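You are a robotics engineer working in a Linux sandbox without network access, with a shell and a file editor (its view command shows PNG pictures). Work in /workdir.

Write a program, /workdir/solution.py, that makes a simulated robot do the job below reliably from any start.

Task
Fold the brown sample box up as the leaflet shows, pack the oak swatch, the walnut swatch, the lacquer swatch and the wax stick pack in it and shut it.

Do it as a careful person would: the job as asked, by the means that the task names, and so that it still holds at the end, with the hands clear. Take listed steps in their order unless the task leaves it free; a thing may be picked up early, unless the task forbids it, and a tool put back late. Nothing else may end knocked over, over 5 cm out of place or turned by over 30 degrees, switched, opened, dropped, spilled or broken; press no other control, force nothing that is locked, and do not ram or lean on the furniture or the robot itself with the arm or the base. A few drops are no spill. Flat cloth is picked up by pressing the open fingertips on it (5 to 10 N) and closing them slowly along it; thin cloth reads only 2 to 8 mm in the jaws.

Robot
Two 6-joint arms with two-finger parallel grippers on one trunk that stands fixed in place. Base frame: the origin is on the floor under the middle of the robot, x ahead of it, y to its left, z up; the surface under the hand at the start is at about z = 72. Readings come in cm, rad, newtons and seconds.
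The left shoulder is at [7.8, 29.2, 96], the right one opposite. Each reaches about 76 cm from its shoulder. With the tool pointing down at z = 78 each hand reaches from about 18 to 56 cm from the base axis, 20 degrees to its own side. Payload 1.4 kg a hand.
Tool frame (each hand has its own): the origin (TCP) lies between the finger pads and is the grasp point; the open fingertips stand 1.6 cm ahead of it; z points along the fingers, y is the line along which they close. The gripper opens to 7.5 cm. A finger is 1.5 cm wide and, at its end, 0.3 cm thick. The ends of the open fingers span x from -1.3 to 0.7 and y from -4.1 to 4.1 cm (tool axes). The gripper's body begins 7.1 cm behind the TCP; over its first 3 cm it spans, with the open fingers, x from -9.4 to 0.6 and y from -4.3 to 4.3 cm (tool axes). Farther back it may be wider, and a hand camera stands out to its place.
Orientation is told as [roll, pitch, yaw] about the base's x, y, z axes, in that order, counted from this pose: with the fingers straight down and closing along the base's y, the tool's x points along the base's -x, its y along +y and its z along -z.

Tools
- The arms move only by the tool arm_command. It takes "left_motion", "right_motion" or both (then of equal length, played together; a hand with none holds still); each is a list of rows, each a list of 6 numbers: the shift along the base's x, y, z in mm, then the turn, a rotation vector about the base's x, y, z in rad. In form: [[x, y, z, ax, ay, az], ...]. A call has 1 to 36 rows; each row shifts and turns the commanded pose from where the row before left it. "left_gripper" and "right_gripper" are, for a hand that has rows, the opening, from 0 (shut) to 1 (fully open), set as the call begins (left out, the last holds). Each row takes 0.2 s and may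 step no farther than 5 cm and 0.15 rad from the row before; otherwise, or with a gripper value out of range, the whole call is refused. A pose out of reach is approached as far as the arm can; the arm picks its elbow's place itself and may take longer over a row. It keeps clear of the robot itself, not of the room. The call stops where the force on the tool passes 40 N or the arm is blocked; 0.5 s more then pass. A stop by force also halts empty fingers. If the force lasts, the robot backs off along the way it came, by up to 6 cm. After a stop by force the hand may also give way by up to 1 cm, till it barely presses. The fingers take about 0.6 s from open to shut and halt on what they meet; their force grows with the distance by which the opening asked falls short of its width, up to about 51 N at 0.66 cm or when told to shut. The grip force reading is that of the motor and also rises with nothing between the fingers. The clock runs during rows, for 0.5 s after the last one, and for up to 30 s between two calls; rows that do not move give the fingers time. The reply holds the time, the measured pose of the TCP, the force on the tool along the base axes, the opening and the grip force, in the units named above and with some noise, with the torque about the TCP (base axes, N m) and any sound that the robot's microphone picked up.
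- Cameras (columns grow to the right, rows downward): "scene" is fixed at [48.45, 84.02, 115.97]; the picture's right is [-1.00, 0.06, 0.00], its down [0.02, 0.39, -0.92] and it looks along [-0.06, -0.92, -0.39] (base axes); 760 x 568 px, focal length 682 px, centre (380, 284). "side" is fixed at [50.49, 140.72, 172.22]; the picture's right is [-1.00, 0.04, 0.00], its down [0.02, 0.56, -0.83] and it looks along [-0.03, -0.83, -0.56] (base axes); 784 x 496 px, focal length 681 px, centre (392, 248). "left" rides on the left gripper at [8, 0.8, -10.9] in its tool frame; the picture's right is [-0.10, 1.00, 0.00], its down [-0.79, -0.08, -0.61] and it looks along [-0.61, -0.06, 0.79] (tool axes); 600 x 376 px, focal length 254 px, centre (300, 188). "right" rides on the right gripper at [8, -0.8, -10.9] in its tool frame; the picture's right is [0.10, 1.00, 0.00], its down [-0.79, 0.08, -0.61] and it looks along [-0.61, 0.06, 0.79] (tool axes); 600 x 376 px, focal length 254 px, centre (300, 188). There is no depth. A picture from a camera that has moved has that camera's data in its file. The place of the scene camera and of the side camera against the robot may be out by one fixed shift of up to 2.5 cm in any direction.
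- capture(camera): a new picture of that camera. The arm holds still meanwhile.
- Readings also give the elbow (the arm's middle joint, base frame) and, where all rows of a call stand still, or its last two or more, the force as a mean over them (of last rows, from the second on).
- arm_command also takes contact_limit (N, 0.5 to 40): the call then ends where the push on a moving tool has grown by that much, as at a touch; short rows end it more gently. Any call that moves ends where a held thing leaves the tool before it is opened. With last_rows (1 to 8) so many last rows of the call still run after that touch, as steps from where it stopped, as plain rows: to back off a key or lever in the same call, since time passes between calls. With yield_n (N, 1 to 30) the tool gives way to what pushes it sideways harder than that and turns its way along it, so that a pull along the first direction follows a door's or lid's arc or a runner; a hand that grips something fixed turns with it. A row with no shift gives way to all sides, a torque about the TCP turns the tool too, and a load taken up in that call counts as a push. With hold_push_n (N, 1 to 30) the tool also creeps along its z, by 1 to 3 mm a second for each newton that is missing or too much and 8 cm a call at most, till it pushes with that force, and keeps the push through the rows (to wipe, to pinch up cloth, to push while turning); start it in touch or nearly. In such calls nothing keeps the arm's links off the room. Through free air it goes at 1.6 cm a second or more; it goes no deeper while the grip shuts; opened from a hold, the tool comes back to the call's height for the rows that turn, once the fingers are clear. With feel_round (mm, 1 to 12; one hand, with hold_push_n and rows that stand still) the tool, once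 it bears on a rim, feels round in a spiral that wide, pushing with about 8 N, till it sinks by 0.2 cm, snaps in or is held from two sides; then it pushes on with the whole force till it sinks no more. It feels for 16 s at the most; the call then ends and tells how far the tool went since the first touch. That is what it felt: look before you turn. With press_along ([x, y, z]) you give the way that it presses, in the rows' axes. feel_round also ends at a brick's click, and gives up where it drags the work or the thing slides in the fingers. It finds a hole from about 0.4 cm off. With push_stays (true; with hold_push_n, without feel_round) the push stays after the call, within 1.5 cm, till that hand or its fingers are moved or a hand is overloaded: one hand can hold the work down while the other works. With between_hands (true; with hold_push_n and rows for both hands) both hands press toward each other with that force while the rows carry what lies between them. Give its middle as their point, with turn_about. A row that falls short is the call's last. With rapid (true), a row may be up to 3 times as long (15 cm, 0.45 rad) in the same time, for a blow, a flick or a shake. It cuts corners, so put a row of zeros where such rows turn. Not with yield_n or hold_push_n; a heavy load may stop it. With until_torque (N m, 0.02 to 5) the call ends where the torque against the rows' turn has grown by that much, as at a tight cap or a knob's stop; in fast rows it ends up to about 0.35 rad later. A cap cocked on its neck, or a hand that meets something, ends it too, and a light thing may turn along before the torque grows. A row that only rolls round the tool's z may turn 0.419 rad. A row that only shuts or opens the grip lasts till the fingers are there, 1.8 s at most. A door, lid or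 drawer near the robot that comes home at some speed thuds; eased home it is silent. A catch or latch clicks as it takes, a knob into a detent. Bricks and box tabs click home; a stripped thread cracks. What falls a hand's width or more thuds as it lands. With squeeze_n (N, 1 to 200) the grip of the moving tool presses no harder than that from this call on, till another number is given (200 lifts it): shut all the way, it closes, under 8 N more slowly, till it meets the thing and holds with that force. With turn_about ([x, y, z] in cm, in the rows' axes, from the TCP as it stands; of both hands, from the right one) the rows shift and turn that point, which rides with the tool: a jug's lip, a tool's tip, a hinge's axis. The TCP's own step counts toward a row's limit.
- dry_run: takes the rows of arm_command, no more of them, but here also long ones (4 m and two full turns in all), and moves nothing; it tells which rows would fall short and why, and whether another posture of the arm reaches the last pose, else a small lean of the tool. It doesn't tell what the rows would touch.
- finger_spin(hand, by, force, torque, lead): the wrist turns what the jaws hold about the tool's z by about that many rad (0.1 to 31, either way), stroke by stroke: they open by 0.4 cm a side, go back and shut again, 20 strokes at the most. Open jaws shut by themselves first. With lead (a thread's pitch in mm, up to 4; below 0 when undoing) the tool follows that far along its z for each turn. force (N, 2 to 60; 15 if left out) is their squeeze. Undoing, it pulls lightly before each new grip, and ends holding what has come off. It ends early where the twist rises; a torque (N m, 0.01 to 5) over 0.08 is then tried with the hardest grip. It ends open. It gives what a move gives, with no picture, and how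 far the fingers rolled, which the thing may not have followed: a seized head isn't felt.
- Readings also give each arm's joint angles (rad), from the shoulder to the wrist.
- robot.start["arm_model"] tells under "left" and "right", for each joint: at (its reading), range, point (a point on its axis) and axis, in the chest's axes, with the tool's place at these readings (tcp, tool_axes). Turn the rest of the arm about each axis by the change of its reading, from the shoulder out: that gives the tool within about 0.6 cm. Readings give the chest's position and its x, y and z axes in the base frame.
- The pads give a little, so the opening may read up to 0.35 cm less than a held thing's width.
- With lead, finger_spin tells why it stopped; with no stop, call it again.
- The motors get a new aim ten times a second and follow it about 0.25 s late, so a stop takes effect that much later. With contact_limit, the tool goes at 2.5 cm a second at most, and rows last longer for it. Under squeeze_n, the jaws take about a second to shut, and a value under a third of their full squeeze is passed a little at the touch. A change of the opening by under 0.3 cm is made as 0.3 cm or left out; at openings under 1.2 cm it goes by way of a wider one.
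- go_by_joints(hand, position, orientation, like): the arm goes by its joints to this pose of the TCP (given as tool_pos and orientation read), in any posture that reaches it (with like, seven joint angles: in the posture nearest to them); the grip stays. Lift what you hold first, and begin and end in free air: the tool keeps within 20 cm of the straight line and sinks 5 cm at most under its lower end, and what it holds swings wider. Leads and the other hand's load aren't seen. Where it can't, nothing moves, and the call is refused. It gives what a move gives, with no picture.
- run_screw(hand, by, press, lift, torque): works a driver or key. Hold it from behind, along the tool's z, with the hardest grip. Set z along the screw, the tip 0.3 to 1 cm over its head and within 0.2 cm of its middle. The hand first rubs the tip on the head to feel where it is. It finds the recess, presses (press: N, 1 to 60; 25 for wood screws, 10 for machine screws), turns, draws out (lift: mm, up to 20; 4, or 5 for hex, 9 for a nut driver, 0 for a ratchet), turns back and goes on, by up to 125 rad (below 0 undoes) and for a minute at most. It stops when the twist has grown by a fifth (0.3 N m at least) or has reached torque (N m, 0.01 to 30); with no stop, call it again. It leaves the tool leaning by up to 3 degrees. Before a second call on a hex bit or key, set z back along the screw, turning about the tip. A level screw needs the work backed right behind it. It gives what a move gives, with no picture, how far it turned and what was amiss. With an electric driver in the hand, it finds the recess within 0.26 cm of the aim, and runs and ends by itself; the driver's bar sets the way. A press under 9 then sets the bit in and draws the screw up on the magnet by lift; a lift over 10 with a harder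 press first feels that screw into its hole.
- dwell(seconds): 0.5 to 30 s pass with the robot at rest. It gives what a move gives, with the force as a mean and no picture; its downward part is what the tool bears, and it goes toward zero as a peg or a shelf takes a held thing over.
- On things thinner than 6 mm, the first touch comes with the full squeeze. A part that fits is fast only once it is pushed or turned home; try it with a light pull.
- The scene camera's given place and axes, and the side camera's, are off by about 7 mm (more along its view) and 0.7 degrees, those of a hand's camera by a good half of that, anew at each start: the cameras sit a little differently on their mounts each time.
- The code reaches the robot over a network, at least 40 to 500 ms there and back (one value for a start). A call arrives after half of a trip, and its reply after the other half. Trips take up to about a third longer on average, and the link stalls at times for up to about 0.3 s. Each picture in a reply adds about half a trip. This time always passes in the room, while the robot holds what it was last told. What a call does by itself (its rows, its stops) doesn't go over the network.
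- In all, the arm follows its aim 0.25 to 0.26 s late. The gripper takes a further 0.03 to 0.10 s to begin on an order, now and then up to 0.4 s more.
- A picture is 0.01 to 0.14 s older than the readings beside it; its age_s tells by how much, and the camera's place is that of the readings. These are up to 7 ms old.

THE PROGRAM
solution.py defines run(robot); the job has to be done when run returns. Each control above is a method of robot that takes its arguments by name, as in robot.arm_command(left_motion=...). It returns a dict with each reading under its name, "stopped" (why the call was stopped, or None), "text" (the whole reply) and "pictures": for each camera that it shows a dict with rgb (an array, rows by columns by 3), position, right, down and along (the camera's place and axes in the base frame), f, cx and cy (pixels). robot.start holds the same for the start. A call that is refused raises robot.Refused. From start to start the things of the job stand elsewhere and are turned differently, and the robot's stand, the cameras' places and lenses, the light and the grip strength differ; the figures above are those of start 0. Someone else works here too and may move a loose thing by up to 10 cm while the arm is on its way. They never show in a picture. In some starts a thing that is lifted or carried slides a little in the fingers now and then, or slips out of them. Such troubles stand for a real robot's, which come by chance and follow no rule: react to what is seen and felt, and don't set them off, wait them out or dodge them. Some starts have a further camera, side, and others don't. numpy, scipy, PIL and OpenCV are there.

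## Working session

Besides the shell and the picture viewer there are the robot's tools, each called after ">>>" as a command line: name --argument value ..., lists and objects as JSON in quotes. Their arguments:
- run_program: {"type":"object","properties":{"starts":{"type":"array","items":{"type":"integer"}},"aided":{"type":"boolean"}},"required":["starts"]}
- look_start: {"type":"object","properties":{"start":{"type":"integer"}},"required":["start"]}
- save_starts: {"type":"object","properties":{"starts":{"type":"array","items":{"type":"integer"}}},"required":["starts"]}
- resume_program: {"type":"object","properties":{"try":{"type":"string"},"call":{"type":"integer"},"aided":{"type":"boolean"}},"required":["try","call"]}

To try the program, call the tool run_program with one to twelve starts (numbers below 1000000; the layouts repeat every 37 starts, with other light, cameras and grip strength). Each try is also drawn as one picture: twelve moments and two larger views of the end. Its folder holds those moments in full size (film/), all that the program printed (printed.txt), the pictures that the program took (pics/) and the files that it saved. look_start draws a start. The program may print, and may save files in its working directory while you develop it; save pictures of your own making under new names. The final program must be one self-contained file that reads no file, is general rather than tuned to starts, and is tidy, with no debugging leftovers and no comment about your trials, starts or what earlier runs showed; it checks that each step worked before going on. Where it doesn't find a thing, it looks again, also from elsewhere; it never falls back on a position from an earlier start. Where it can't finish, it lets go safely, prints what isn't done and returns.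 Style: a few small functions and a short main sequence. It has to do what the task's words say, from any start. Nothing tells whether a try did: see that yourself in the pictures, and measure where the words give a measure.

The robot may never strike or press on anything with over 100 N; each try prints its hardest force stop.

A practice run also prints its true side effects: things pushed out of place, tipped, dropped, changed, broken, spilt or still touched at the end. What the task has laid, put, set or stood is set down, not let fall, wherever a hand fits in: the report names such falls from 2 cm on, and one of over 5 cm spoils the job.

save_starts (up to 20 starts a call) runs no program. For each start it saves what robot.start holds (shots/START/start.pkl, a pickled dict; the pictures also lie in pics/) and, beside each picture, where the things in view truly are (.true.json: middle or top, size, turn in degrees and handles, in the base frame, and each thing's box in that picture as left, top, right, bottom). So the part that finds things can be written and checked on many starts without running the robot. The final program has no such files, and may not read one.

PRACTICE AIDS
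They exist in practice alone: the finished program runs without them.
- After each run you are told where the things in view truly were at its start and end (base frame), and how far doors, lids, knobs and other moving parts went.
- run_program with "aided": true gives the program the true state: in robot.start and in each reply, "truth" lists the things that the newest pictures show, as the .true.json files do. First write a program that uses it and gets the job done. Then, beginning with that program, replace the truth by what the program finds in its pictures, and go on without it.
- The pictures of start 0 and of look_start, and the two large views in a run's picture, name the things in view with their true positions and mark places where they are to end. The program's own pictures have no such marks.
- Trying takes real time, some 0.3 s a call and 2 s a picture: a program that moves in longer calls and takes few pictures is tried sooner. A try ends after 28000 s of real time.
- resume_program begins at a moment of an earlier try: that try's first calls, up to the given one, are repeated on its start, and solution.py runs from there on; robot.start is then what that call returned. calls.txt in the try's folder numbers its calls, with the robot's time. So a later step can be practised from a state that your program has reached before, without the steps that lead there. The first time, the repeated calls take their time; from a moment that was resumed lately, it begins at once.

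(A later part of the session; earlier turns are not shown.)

View /tmp/m.png

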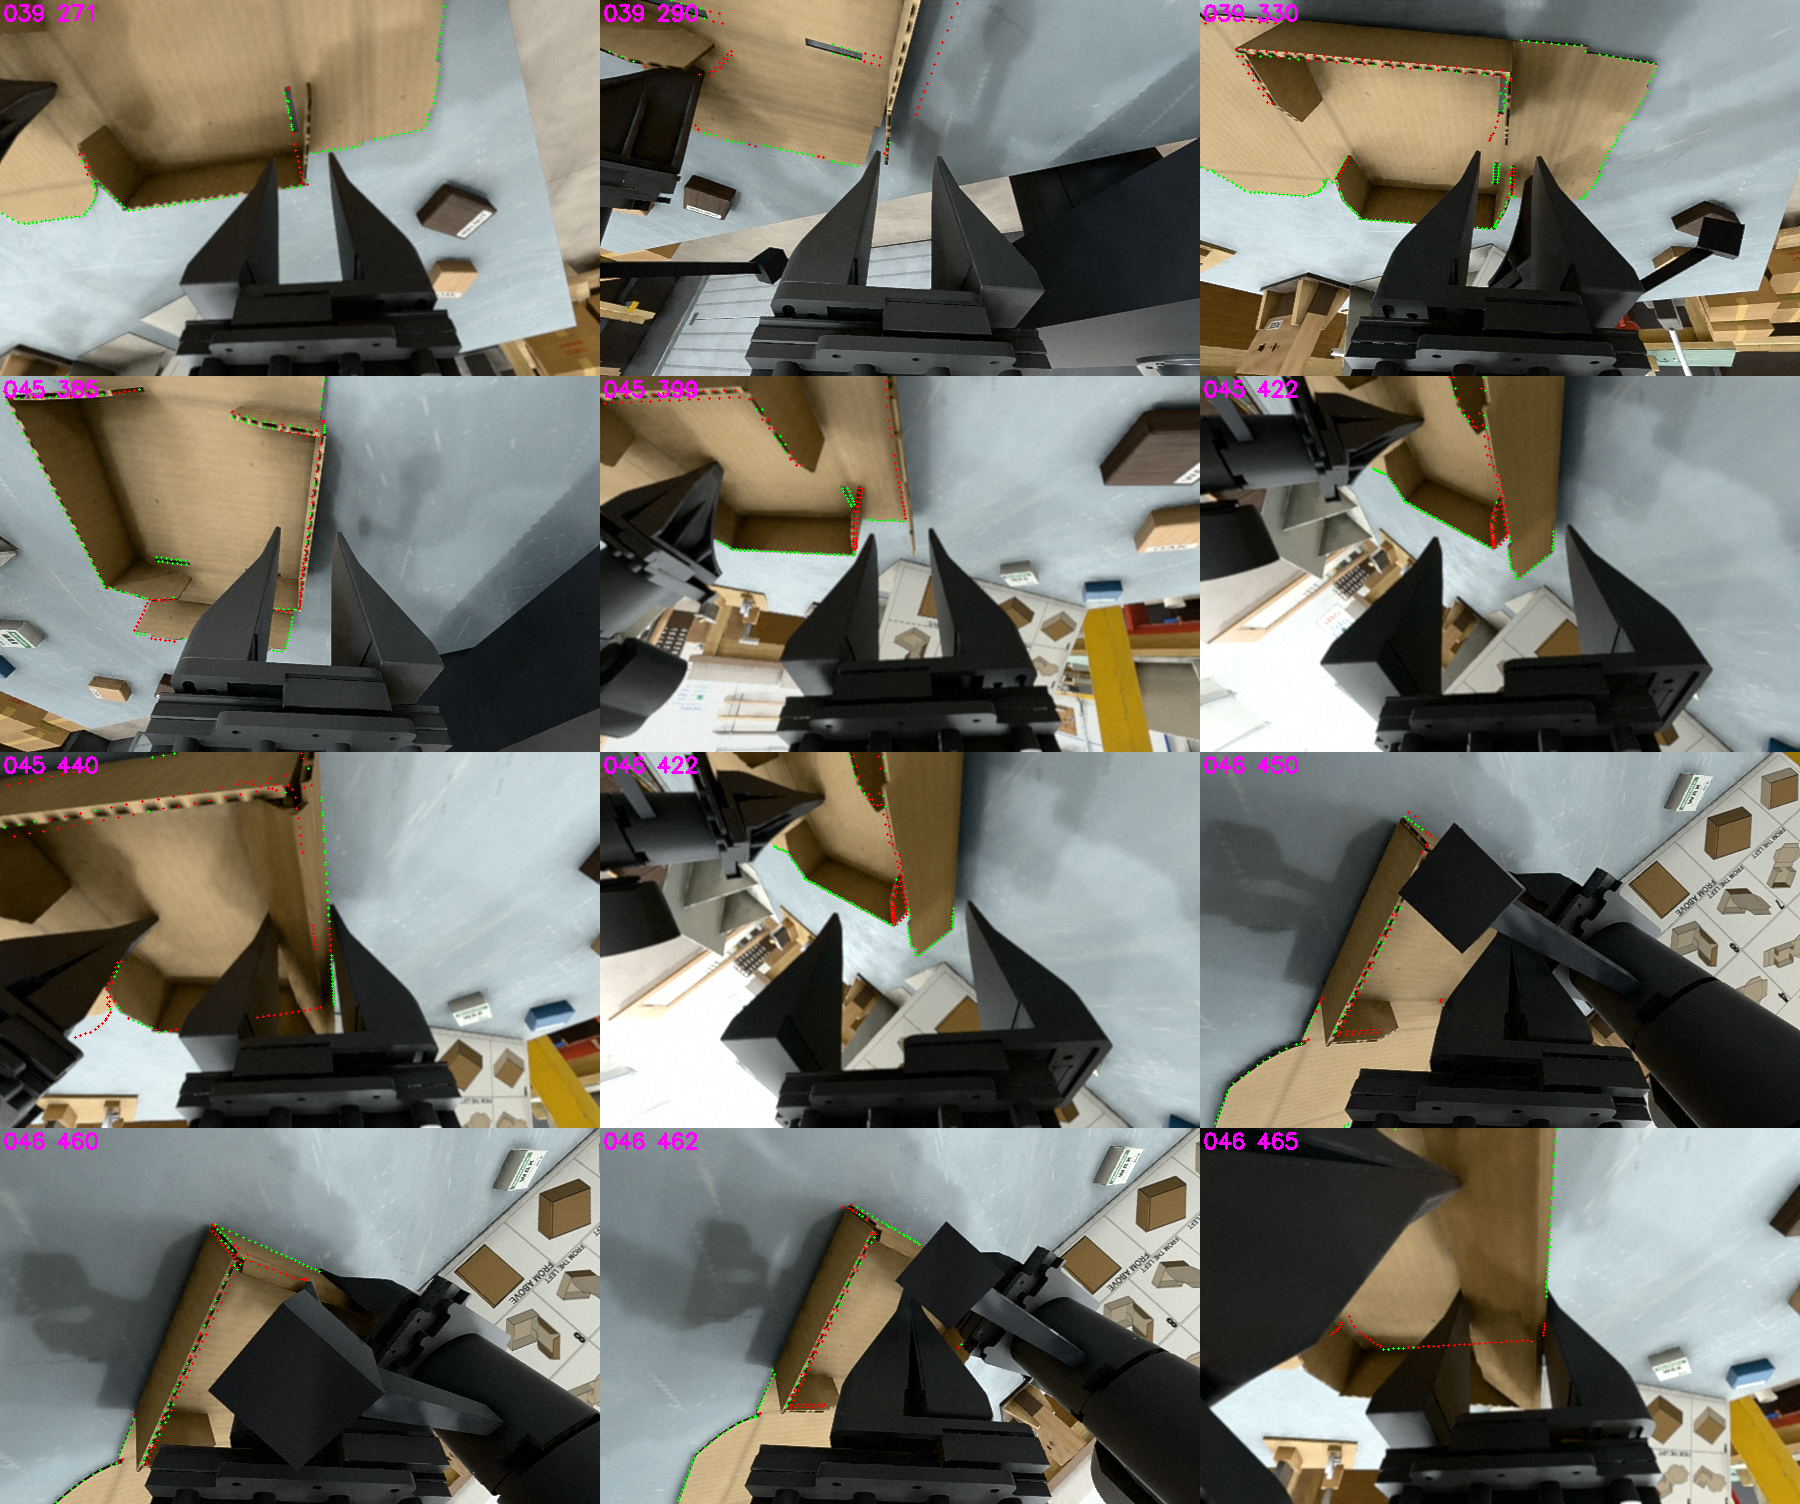

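```bash
cd /workdir; ls; wc -l src/*.py dev/*.py
```

```text
__pycache__
cp.pkl
dev
pics
runs
shots
solution.py
src
start0
    79 src/a_base.py
   155 src/b_model.py
   173 src/c_view.py
   175 src/c_wfind.py
   113 src/d_kin.py
   211 src/e_cell.py
   416 src/f_fold.py
    90 src/g_lid.py
    24 dev/common.py
    16 dev/dbg.py
    10 dev/e1.py
    29 dev/e10.py
    47 dev/e11.py
    30 dev/e2.py
    13 dev/e3.py
    10 dev/e4.py
    22 dev/e5.py
    36 dev/e6.py
    32 dev/e7.py
    36 dev/e8.py
    47 dev/e9.py
    20 dev/evl.py
    33 dev/fake.py
    58 dev/feas.py
    77 dev/hooks.py
    32 dev/kin.py
    13 dev/lag.py
    60 dev/lib0.py
    82 dev/lib1.py
    18 dev/lib2.py
    15 dev/looks.py
    32 dev/map.py
    31 dev/map2.py
    24 dev/map3.py
    14 dev/mont.py
    51 dev/outl.py
    15 dev/pin.py
    17 dev/surv.py
    17 dev/top.py
    13 dev/top2.py
    12 dev/x1.py
     5 dev/x10.py
    28 dev/x2.py
    68 dev/x3.py
     6 dev/x4.py
     3 dev/x5.py
     9 dev/x6.py
     5 dev/x7.py
    16 dev/x8.py
    13 dev/x9.py
  2551 total
```

```bash
cd /workdir; cat src/a_base.py src/b_model.py src/c_view.py
```

```text
import re
from contextlib import suppress
from copy import copy
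from functools import cached_property, lru_cache, partial
from itertools import product

import cv2
import numpy as np
from scipy.ndimage import distance_transform_edt, gaussian_filter1d, map_coordinates
from scipy.optimize import minimize
from scipy.spatial.distance import cdist
from scipy.spatial.transform import Rotation

HANDS = ("left", "right")
DOWN = np.diag([-1.0, 1.0, -1.0])
X, Y, Z = np.eye(3)
TIP = 1.6
CARD = 0.3


def vec(*values):
    return np.array(values, float)


def unit(v):
    return v / np.maximum(np.linalg.norm(v, axis=-1, keepdims=True), 1e-9)


def rot(v):
    angle = float(np.sqrt(v[0] ** 2 + v[1] ** 2 + v[2] ** 2))
    if angle < 1e-12:
        return np.eye(3)
    k = np.array([[0, -v[2], v[1]], [v[2], 0, -v[0]], [-v[1], v[0], 0]]) / angle
    return np.eye(3) + np.sin(angle) * k + (1 - np.cos(angle)) * k @ k


def rotvec(matrix):
    return Rotation.from_matrix(matrix).as_rotvec()


def turn_z(degrees):
    return rot([0, 0, np.radians(degrees)])


def heading(degrees):
    return vec(np.cos(np.radians(degrees)), np.sin(np.radians(degrees)), 0)


def bearing(v):
    return np.degrees(np.arctan2(v[1], v[0]))


def wrap(degrees, period=360):
    return (degrees + period / 2) % period - period / 2


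def ramp(values, none, full):
    return np.clip((values - none) / (full - none), 0, 1)


def tool_axes(back, camera):
    """The tool's axes when its body lies toward `back` of the fingertips and its camera toward `camera`."""
    z = -unit(back)
    x = unit(camera - (camera @ z) * z)
    return np.array([x, np.cross(z, x), z]).T


def leaning(toward, degrees):
    return np.cos(np.radians(degrees)) * Z + np.sin(np.radians(degrees)) * toward


class Failed(Exception):
    """A step did not work."""


class Slipped(Failed):
    """What the fingers held has left them."""


# ---- The box: panels in the flat blank's frame (cm; x to its right, y to the lid) ----

def mirrored(half):
    return half + [(-x, y) for x, y in half[::-1]]


def make_panels():
    """name: (parent, point on the hinge, outward direction, outline)."""
    panels = {
        "floor": (None, (0, 0), (0, 1), mirrored([(8.65, -7.66), (8.65, 7.66)])),
        "front": ("floor", (0, -7.66), (0, -1), mirrored([(8.75, -12.36), (8.75, -7.66)])),
        "top": ("front", (0, -12.36), (0, -1), mirrored([(8.35, -13.04), (8.35, -12.36)])),
        "inner": ("top", (0, -13.04), (0, -1), mirrored([
            (3.0, -17.55), (3.15, -17.85), (6.3, -17.85), (6.45, -17.55), (8.02, -17.55), (8.35, -13.04)])),
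        "back": ("floor", (0, 7.66), (0, 1), mirrored([(8.5, 7.66), (8.5, 12.38)])),
        "lid": ("back", (0, 12.38), (0, 1), mirrored([(8.15, 12.38), (8.15, 26.65)])),
        "tuck": ("lid", (0, 26.65), (0, 1), mirrored([(7.75, 26.65), (6.55, 30.6)]))}
    for tag, s in (("R", 1), ("L", -1)):
        for name, parent, point, out, outline in (
                ("side", "floor", (8.65, 0), (1, 0), [(8.65, -7.33), (13.35, -7.33), (13.35, 7.33), (8.65, 7.33)]),
                ("fear", "side" + tag, (11, -7.33), (0, -1),
                 [(8.95, -13.3), (12.05, -13.3), (13.17, -11.4), (13.17, -7.33), (8.95, -7.33)]),
                ("bear", "side" + tag, (11, 7.33), (0, 1),
                 [(8.95, 7.33), (13.17, 7.33), (13.17, 10.85), (12.05, 12.75), (8.95, 12.75)]),
                ("wing", "lid", (8.15, 19.5), (1, 0),
                 [(8.15, 13.0), (9.15, 13.3), (10.1, 14.05), (11.1, 15.35), (12.08, 17.05), (12.08, 24.5), (8.15, 25.95)])):
            panels[name + tag] = (parent, (s * point[0], point[1]), (s * out[0], out[1]),
                                  [(s * x, y) for x, y in outline][::s])
    return {name: (parent, vec(*point, CARD / 2), vec(*out, 0), np.array(outline, float))
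            for name, (parent, point, out, outline) in panels.items()}


PANELS = make_panels()
NAMES = list(PANELS)
HINGES = [name for name in NAMES[1:] if name != "top"]
SLOTS = [np.array([(s * 2.9, -7.28), (s * 2.9, -6.76), (s * 6.6, -6.76), (s * 6.6, -7.28)][::s]) for s in (1, -1)]


def panel_frames(angles):
    """Each panel's turn and shift in the box frame, for hinge angles in degrees.

    The inner wall's angle is shared between the two creases of the wall's top.
    """
    frames = {"floor": (np.eye(3), np.zeros(3))}
    angles = {**angles, "top": angles["inner"] / 2, "inner": angles["inner"] / 2}
    for name in NAMES[1:]:
        parent, point, out, _ = PANELS[name]
        turn, shift = frames[parent]
        fold = rot(vec(out[1], -out[0], 0) * np.radians(angles[name]))
        frames[name] = (turn @ fold, shift + turn @ (point - fold @ point))
    return frames


def inside(outline, points):
    x, y = points[..., 0, None], points[..., 1, None]
    a, b = outline, np.roll(outline, -1, 0)
    rise = np.where(a[:, 1] == b[:, 1], 1e-9, b[:, 1] - a[:, 1])
    crossed = ((a[:, 1] > y) != (b[:, 1] > y)) & (x < a[:, 0] + (y - a[:, 1]) * (b[:, 0] - a[:, 0]) / rise)
    return crossed.sum(-1) % 2 == 1


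def make_rim():
    """Points along all panel edges: panel, place, outward normal, and whether the edge is a cut."""
    rim = []
    loops = [(i, PANELS[name][3]) for i, name in enumerate(NAMES)] + [(0, slot) for slot in SLOTS]
    for index, outline in loops:
        for a, b in zip(outline, np.roll(outline, -1, 0)):
            length = np.linalg.norm(b - a)
            if length < 0.9:
                continue
            normal = vec(b[1] - a[1], a[0] - b[0]) / length
            for t in np.linspace(0.35 / length, 1 - 0.35 / length, int(length * 2)):
                point = a + t * (b - a)
                joined = any(inside(p[3], point + 0.05 * normal) for i, p in enumerate(PANELS.values()) if i != index)
                rim.append((index, *point, CARD / 2, *normal, 0, not joined))
    rim = np.array(rim)
    return rim[:, 0].astype(int), rim[:, 1:4], rim[:, 4:7], rim[:, 7] > 0


RIM_PANEL, RIM_POINT, RIM_NORMAL, RIM_CUT = make_rim()


def make_grid():
    """Points all over each panel."""
    grid = np.mgrid[-13.3:13.4:0.7, -17.8:30.6:0.7, CARD / 2:CARD].reshape(3, -1).T
    return {name: np.r_[grid[inside(PANELS[name][3], grid)], RIM_POINT[RIM_PANEL == i]] for i, name in enumerate(NAMES)}


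GRID = make_grid()


def card_points(angles, without=()):
    frames = panel_frames(angles)
    return np.concatenate([GRID[name] @ frames[name][0].T + frames[name][1] for name in NAMES if name not in without])


def card_depths(frames, eye, points):
    """For each panel, where the rays from the eye through the points meet it (1 is at the point)."""
    depths = np.full((len(NAMES), len(points)), np.inf)
    for i, name in enumerate(NAMES):
        turn, shift = frames[name]
        start, ray = (eye - shift) @ turn, (points - eye) @ turn
        face = CARD if start[2] > CARD / 2 else 0.0
        t = (face - start[2]) / np.where(ray[:, 2] == 0, 1e-9, ray[:, 2])
        spot = start + t[:, None] * ray
        hit = (t > 0) & inside(PANELS[name][3], spot)
        if i == 0:
            hit &= ~(inside(SLOTS[0], spot) | inside(SLOTS[1], spot))
        depths[i, hit] = t[hit]
    return depths


def visible_edges(angles, eye):
    """Places where, seen from the eye, brown card borders on a dark cut edge or on the background.

    Returns the panels, the points, the edges' directions, and directions that lead off the brown.
    """
    frames = panel_frames(angles)
    turns = np.array([frames[name][0] for name in NAMES])[RIM_PANEL]
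    shifts = np.array([frames[name][1] for name in NAMES])[RIM_PANEL]
    middle = np.einsum("nij,nj->ni", turns, RIM_POINT) + shifts
    out = np.einsum("nij,nj->ni", turns, RIM_NORMAL)
    along = np.cross(turns[:, :, 2], out)
    view = unit(eye - middle)
    facing = (view * turns[:, :, 2]).sum(1)
    face = turns[:, :, 2] * np.sign(facing)[:, None]
    across = unit(np.cross(along, view))
    across *= np.sign((across * out).sum(1))[:, None]
    near, far = middle + face * CARD / 2, middle - face * CARD / 2
    reach = np.linalg.norm(eye - middle, axis=1)
    cut_shows = RIM_CUT & (CARD * (view * out).sum(1) / reach > 0.004)
    near = np.where(RIM_CUT[:, None], near, middle + across * CARD / 2)
    outer = np.where(cut_shows[:, None], far, near)
    own = RIM_PANEL[None] == np.arange(len(NAMES))[:, None]
    depths = np.where(own, np.inf, card_depths(frames, eye, near - across * 0.1)).min(0)
    shown = depths > 1 - 0.25 / reach
    behind = np.where(own & (RIM_PANEL > 0), np.inf, card_depths(frames, eye, outer + across * 0.1)).min(0)
    first = shown & (np.abs(facing) > 0.1) & (cut_shows | np.isinf(behind))
    second = shown & cut_shows & np.isfinite(behind) & (behind > 1)
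    return (np.r_[RIM_PANEL[first], RIM_PANEL[second]], np.r_[near[first], far[second]],
            np.r_[along[first], along[second]], np.r_[across[first], -across[second]])


def carried_by(hinge):
    """Which panels turn with a hinge."""
    moved = {hinge}
    for name in NAMES:
        if PANELS[name][0] in moved:
            moved.add(name)
    return np.array([name in moved for name in NAMES])


CARRIED = {hinge: carried_by(hinge) for hinge in HINGES}


# ---- Pictures ----

class View:
    """One picture with its camera; eye and axes are in whatever frame the caller sets."""

    def __init__(self, picture):
        self.rgb = np.asarray(picture["rgb"])
        self.eye = vec(*picture["position"])
        u, _, v = np.linalg.svd(np.array([picture["right"], picture["down"], picture["along"]]).T)
        self.axes = u @ v
        self.f, self.centre = picture["f"], vec(picture["cx"], picture["cy"])
        colour = self.rgb.astype(np.float32)
        self.brown = cv2.GaussianBlur(colour[..., 0] - colour[..., 2], (0, 0), 0.6)
        self.level = max(float(np.percentile(self.brown, 97)), 25.0)
        bright = colour.max(2)
        dark = (bright < 0.42 * np.percentile(bright, 90)) & (self.brown < 0.22 * self.level)
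        thick = cv2.morphologyEx(dark.astype(np.uint8), cv2.MORPH_OPEN, np.ones((9, 9)))
        self.masked = cv2.dilate(thick, np.ones((9, 9)))

    @cached_property
    def tints(self):
        """Each pixel's warmth, greenness and brightness (as logarithms) against the table, the coolest large surface."""
        red, green, blue = np.log(cv2.GaussianBlur(self.rgb.astype(np.float32), (0, 0), 0.8) + 8).transpose(2, 0, 1)
        tints = np.array([red - blue, green - (red + blue) / 2, (red + green + blue) / 3])
        lit = tints[2] > np.percentile(tints[2], 90) - 0.8
        counts = gaussian_filter1d(np.histogram(tints[0][lit], 200, (-1, 1))[0].astype(float), 1.5)
        first = np.argmax(counts > 0.2 * counts.max())
        table = lit & (np.abs(tints[0] + 1 - (first + np.argmax(counts[first:first + 8]) + 0.5) / 100) < 0.03)
        return tints - np.median(tints[:, table], 1)[:, None, None]

    @cached_property
    def shares(self):
        """How well each pixel fits the colour of the table, of the card and of each item."""
        warmth, green, shade = self.tints
        lit = ramp(shade, -1.25, -0.95)
        return {"table": ramp(np.abs(warmth), 0.08, 0.045) * lit, "card": ramp(warmth, 0.28, 0.42) * lit,
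                "oak swatch": ramp(warmth, 0.15, 0.35) * ramp(shade, -0.55, -0.3),
                "walnut swatch": ramp(warmth, 0.08, 0.2) * ramp(shade, -0.3, -0.55) * ramp(shade, -1.7, -1.35),
                "lacquer swatch": ramp(warmth, -0.1, -0.25),
                "wax stick pack": np.maximum(ramp(warmth, 0.02, 0.06) * ramp(warmth, 0.3, 0.2), ramp(green, 0.04, 0.1)) * ramp(shade, -0.9, -0.6)}

    def flat(self, image, points):
        """The image's values at these points; 0 where they are out of view."""
        return sample(image, self.pixels(points), 1) * ((points - self.eye) @ self.axes[:, 2] > 2)

    def pixels(self, points):
        local = (points - self.eye) @ self.axes
        return local[..., :2] / np.maximum(local[..., 2:], 0.5) * self.f + self.centre

    def rays(self, pixels):
        flat = (np.asarray(pixels, float) - self.centre) / self.f
        return np.concatenate([flat, np.ones_like(flat[..., :1])], -1) @ self.axes.T

    def on_plane(self, pixels, z):
        rays = self.rays(pixels)
        return self.eye + rays * ((z - self.eye[2]) / rays[..., 2])[..., None]

    def shift(self, step, about):
        turn = rot(step[3:])
        self.eye, self.axes = about + turn @ (self.eye - about) + step[:3], turn @ self.axes

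    def enter(self, origin, turn):
        """Change to the frame that has this origin and these axes in the present one."""
        self.eye, self.axes = (self.eye - origin) @ turn, turn.T @ self.axes
        return self


def sample(image, pixels, order=1, outside=0.0):
    return map_coordinates(image, [pixels[..., 1] - 0.5, pixels[..., 0] - 0.5], order=order, cval=outside)


def edge_profiles(view, angles, radius):
    """How strongly brown ends at each offset across each edge that the model predicts."""
    panel, points, along, across = visible_edges(angles, view.eye)
    at = view.pixels(points)
    tangent = unit(view.pixels(points + 0.05 * along) - at)
    normal = np.c_[tangent[:, 1], -tangent[:, 0]]
    normal *= np.sign(((view.pixels(points + 0.05 * across) - at) * normal).sum(1))[:, None]
    keep = (sample(view.masked, at, 0, 1) == 0) & ((points - view.eye) @ view.axes[:, 2] > 2)
    panel, points, at, normal, tangent = panel[keep], points[keep], at[keep], normal[keep], tangent[keep]
    offsets = np.arange(-radius - 1, radius + 1.01, 0.5)
    line = at[:, None] + offsets[None, :, None] * normal[:, None]
    values = sum(sample(view.brown, line + k * tangent[:, None]) for k in (-1.5, 0, 1.5)) / 3
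    drop = (values[:, :-4] - values[:, 4:]) / view.level
    drop *= sample(view.masked, line[:, 2:-2], 0, 1) == 0
    return panel, points, at, normal, offsets[2:-2], np.clip(drop, 0, None)


def match_edges(view, angles, radius):
    panel, points, at, normal, offsets, drop = edge_profiles(view, angles, radius)
    score = np.minimum(drop, 0.3 + 0.3 * drop) * (1 - 0.5 * (offsets / (radius + 0.5)) ** 2)
    best = score.argmax(1)
    near = np.abs(offsets[None] - offsets[best][:, None]) <= 1.0
    weights = near * drop ** 2 + 1e-9 * near
    return panel, points, at, normal, (weights * offsets).sum(1) / weights.sum(1), drop[np.arange(len(best)), best] > 0.1


def fit_view(view, angles, about, spread, free, radii, unsure=()):
    """Move the view (about a point) and the free hinges until the model's edges lie on the picture's.

    spread: how far the view may be off (three in cm, three in degrees); free: the same for hinges.
    The panels that hang on the unsure hinges are left out.
    """
    prior = 1 / np.r_[spread[:3], np.radians(spread[3:]), np.radians(list(free.values()))] ** 2
    total = np.zeros(len(prior))
    for radius in radii:
        panel, points, at, normal, offset, found = match_edges(view, angles, radius)
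        for name in unsure:
            found &= ~CARRIED[name][panel]
        if found.sum() < 8:
            break
        frames = panel_frames(angles)
        motions = [np.broadcast_to(-axis, points.shape) for axis in np.eye(3)]
        motions += [-np.cross(axis, points - about - total[:3]) for axis in np.eye(3)]
        for name in free:
            turn, shift = frames[name]
            _, point, out, _ = PANELS[name]
            motions.append(np.cross(turn @ vec(out[1], -out[0], 0), points - turn @ point - shift) * CARRIED[name][panel, None])
        jacobian = np.stack([((view.pixels(points + 1e-4 * m) - at) * normal).sum(1) * 1e4 for m in motions], 1)
        step, noise = np.zeros(len(prior)), max(radius / 4, 0.8)
        for scale in (3, 2, 1.5, 1, 1, 1):
            weight = found / (1 + ((offset - jacobian @ step) / (scale * noise)) ** 2) / (2 * noise) ** 2
            step = np.linalg.solve(jacobian.T @ (jacobian * weight[:, None]) + np.diag(prior),
                                   jacobian.T @ (weight * offset) - prior * total)
        view.shift(step[:6], about + total[:3])
        for name, change in zip(free, step[6:]):
            angles[name] += np.degrees(change)
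        total += step
    panel, _, _, _, offset, found = match_edges(view, angles, 4)
    good = found & (np.abs(offset) < 1.6)
    return {name: (int(good[panel == i].sum()), int((panel == i).sum())) for i, name in enumerate(NAMES)}


def scan_hinge(view, angles, hinges, spread):
    """Set hinges that bend together to the angle, near the expected one, that the picture bears out best."""
    def support(change):
        trial = {**angles, **{name: angles[name] + change for name in hinges}}
        panel, _, _, _, _, drop = edge_profiles(view, trial, 3)
        seen = np.minimum(drop[CARRIED[hinges[0]][panel]].max(1, initial=0), 0.3) / 0.3
        return (seen - 0.4).sum() - (change / spread) ** 2

    change = max(np.linspace(-2 * spread, 2 * spread, 25), key=support)
    for name in hinges:
        angles[name] += change


def finger_tips(pictures):
    """Pixels of the two open fingertips, from pictures with different backgrounds."""
    bright = np.max([np.asarray(p["rgb"]).max(2) for p in pictures], 0).astype(np.float32)
    tips = []
    for column, lean in ((230, -1), (370, 1)):
        patch = cv2.resize(bright[130:220, column - 45:column + 45], None, fx=4, fy=4, interpolation=cv2.INTER_LINEAR)
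        seed = (330, 180 + lean * 60)
        finger = np.median(patch[seed[0] - 10:seed[0] + 10, seed[1] - 10:seed[1] + 10])
        dark = (patch < 0.55 * finger + 0.45 * np.percentile(patch[:200], 50)).astype(np.uint8)
        _, labels = cv2.connectedComponents(cv2.morphologyEx(dark, cv2.MORPH_OPEN, cv2.getStructuringElement(cv2.MORPH_ELLIPSE, (15, 15))))
        rows, columns = np.nonzero(labels == labels[seed])
        top = rows.min()
        tips.append((column - 45 + (columns[rows < top + 10].mean() + 0.5) / 4, 130 + top / 4))
    return np.array(tips)


def camera_mount(pictures, tool):
    """The hand camera's place and axes in the tool frame, set so that it sees the fingertips where they are."""
    view = View(pictures[0])
    view.eye, view.axes = (view.eye - tool[0]) @ tool[1], tool[1].T @ view.axes
    rays = unit(view.rays(finger_tips(pictures)))
    across = [np.eye(3) - np.outer(ray, ray) for ray in rays]
    tips = [vec(0.5, -3.97, TIP), vec(0.5, 3.97, TIP)]
    eye = np.linalg.solve(sum(across), sum(a @ tip for a, tip in zip(across, tips)))
    return (eye if np.linalg.norm(eye - view.eye) < 1.8 else view.eye), view.axes
```

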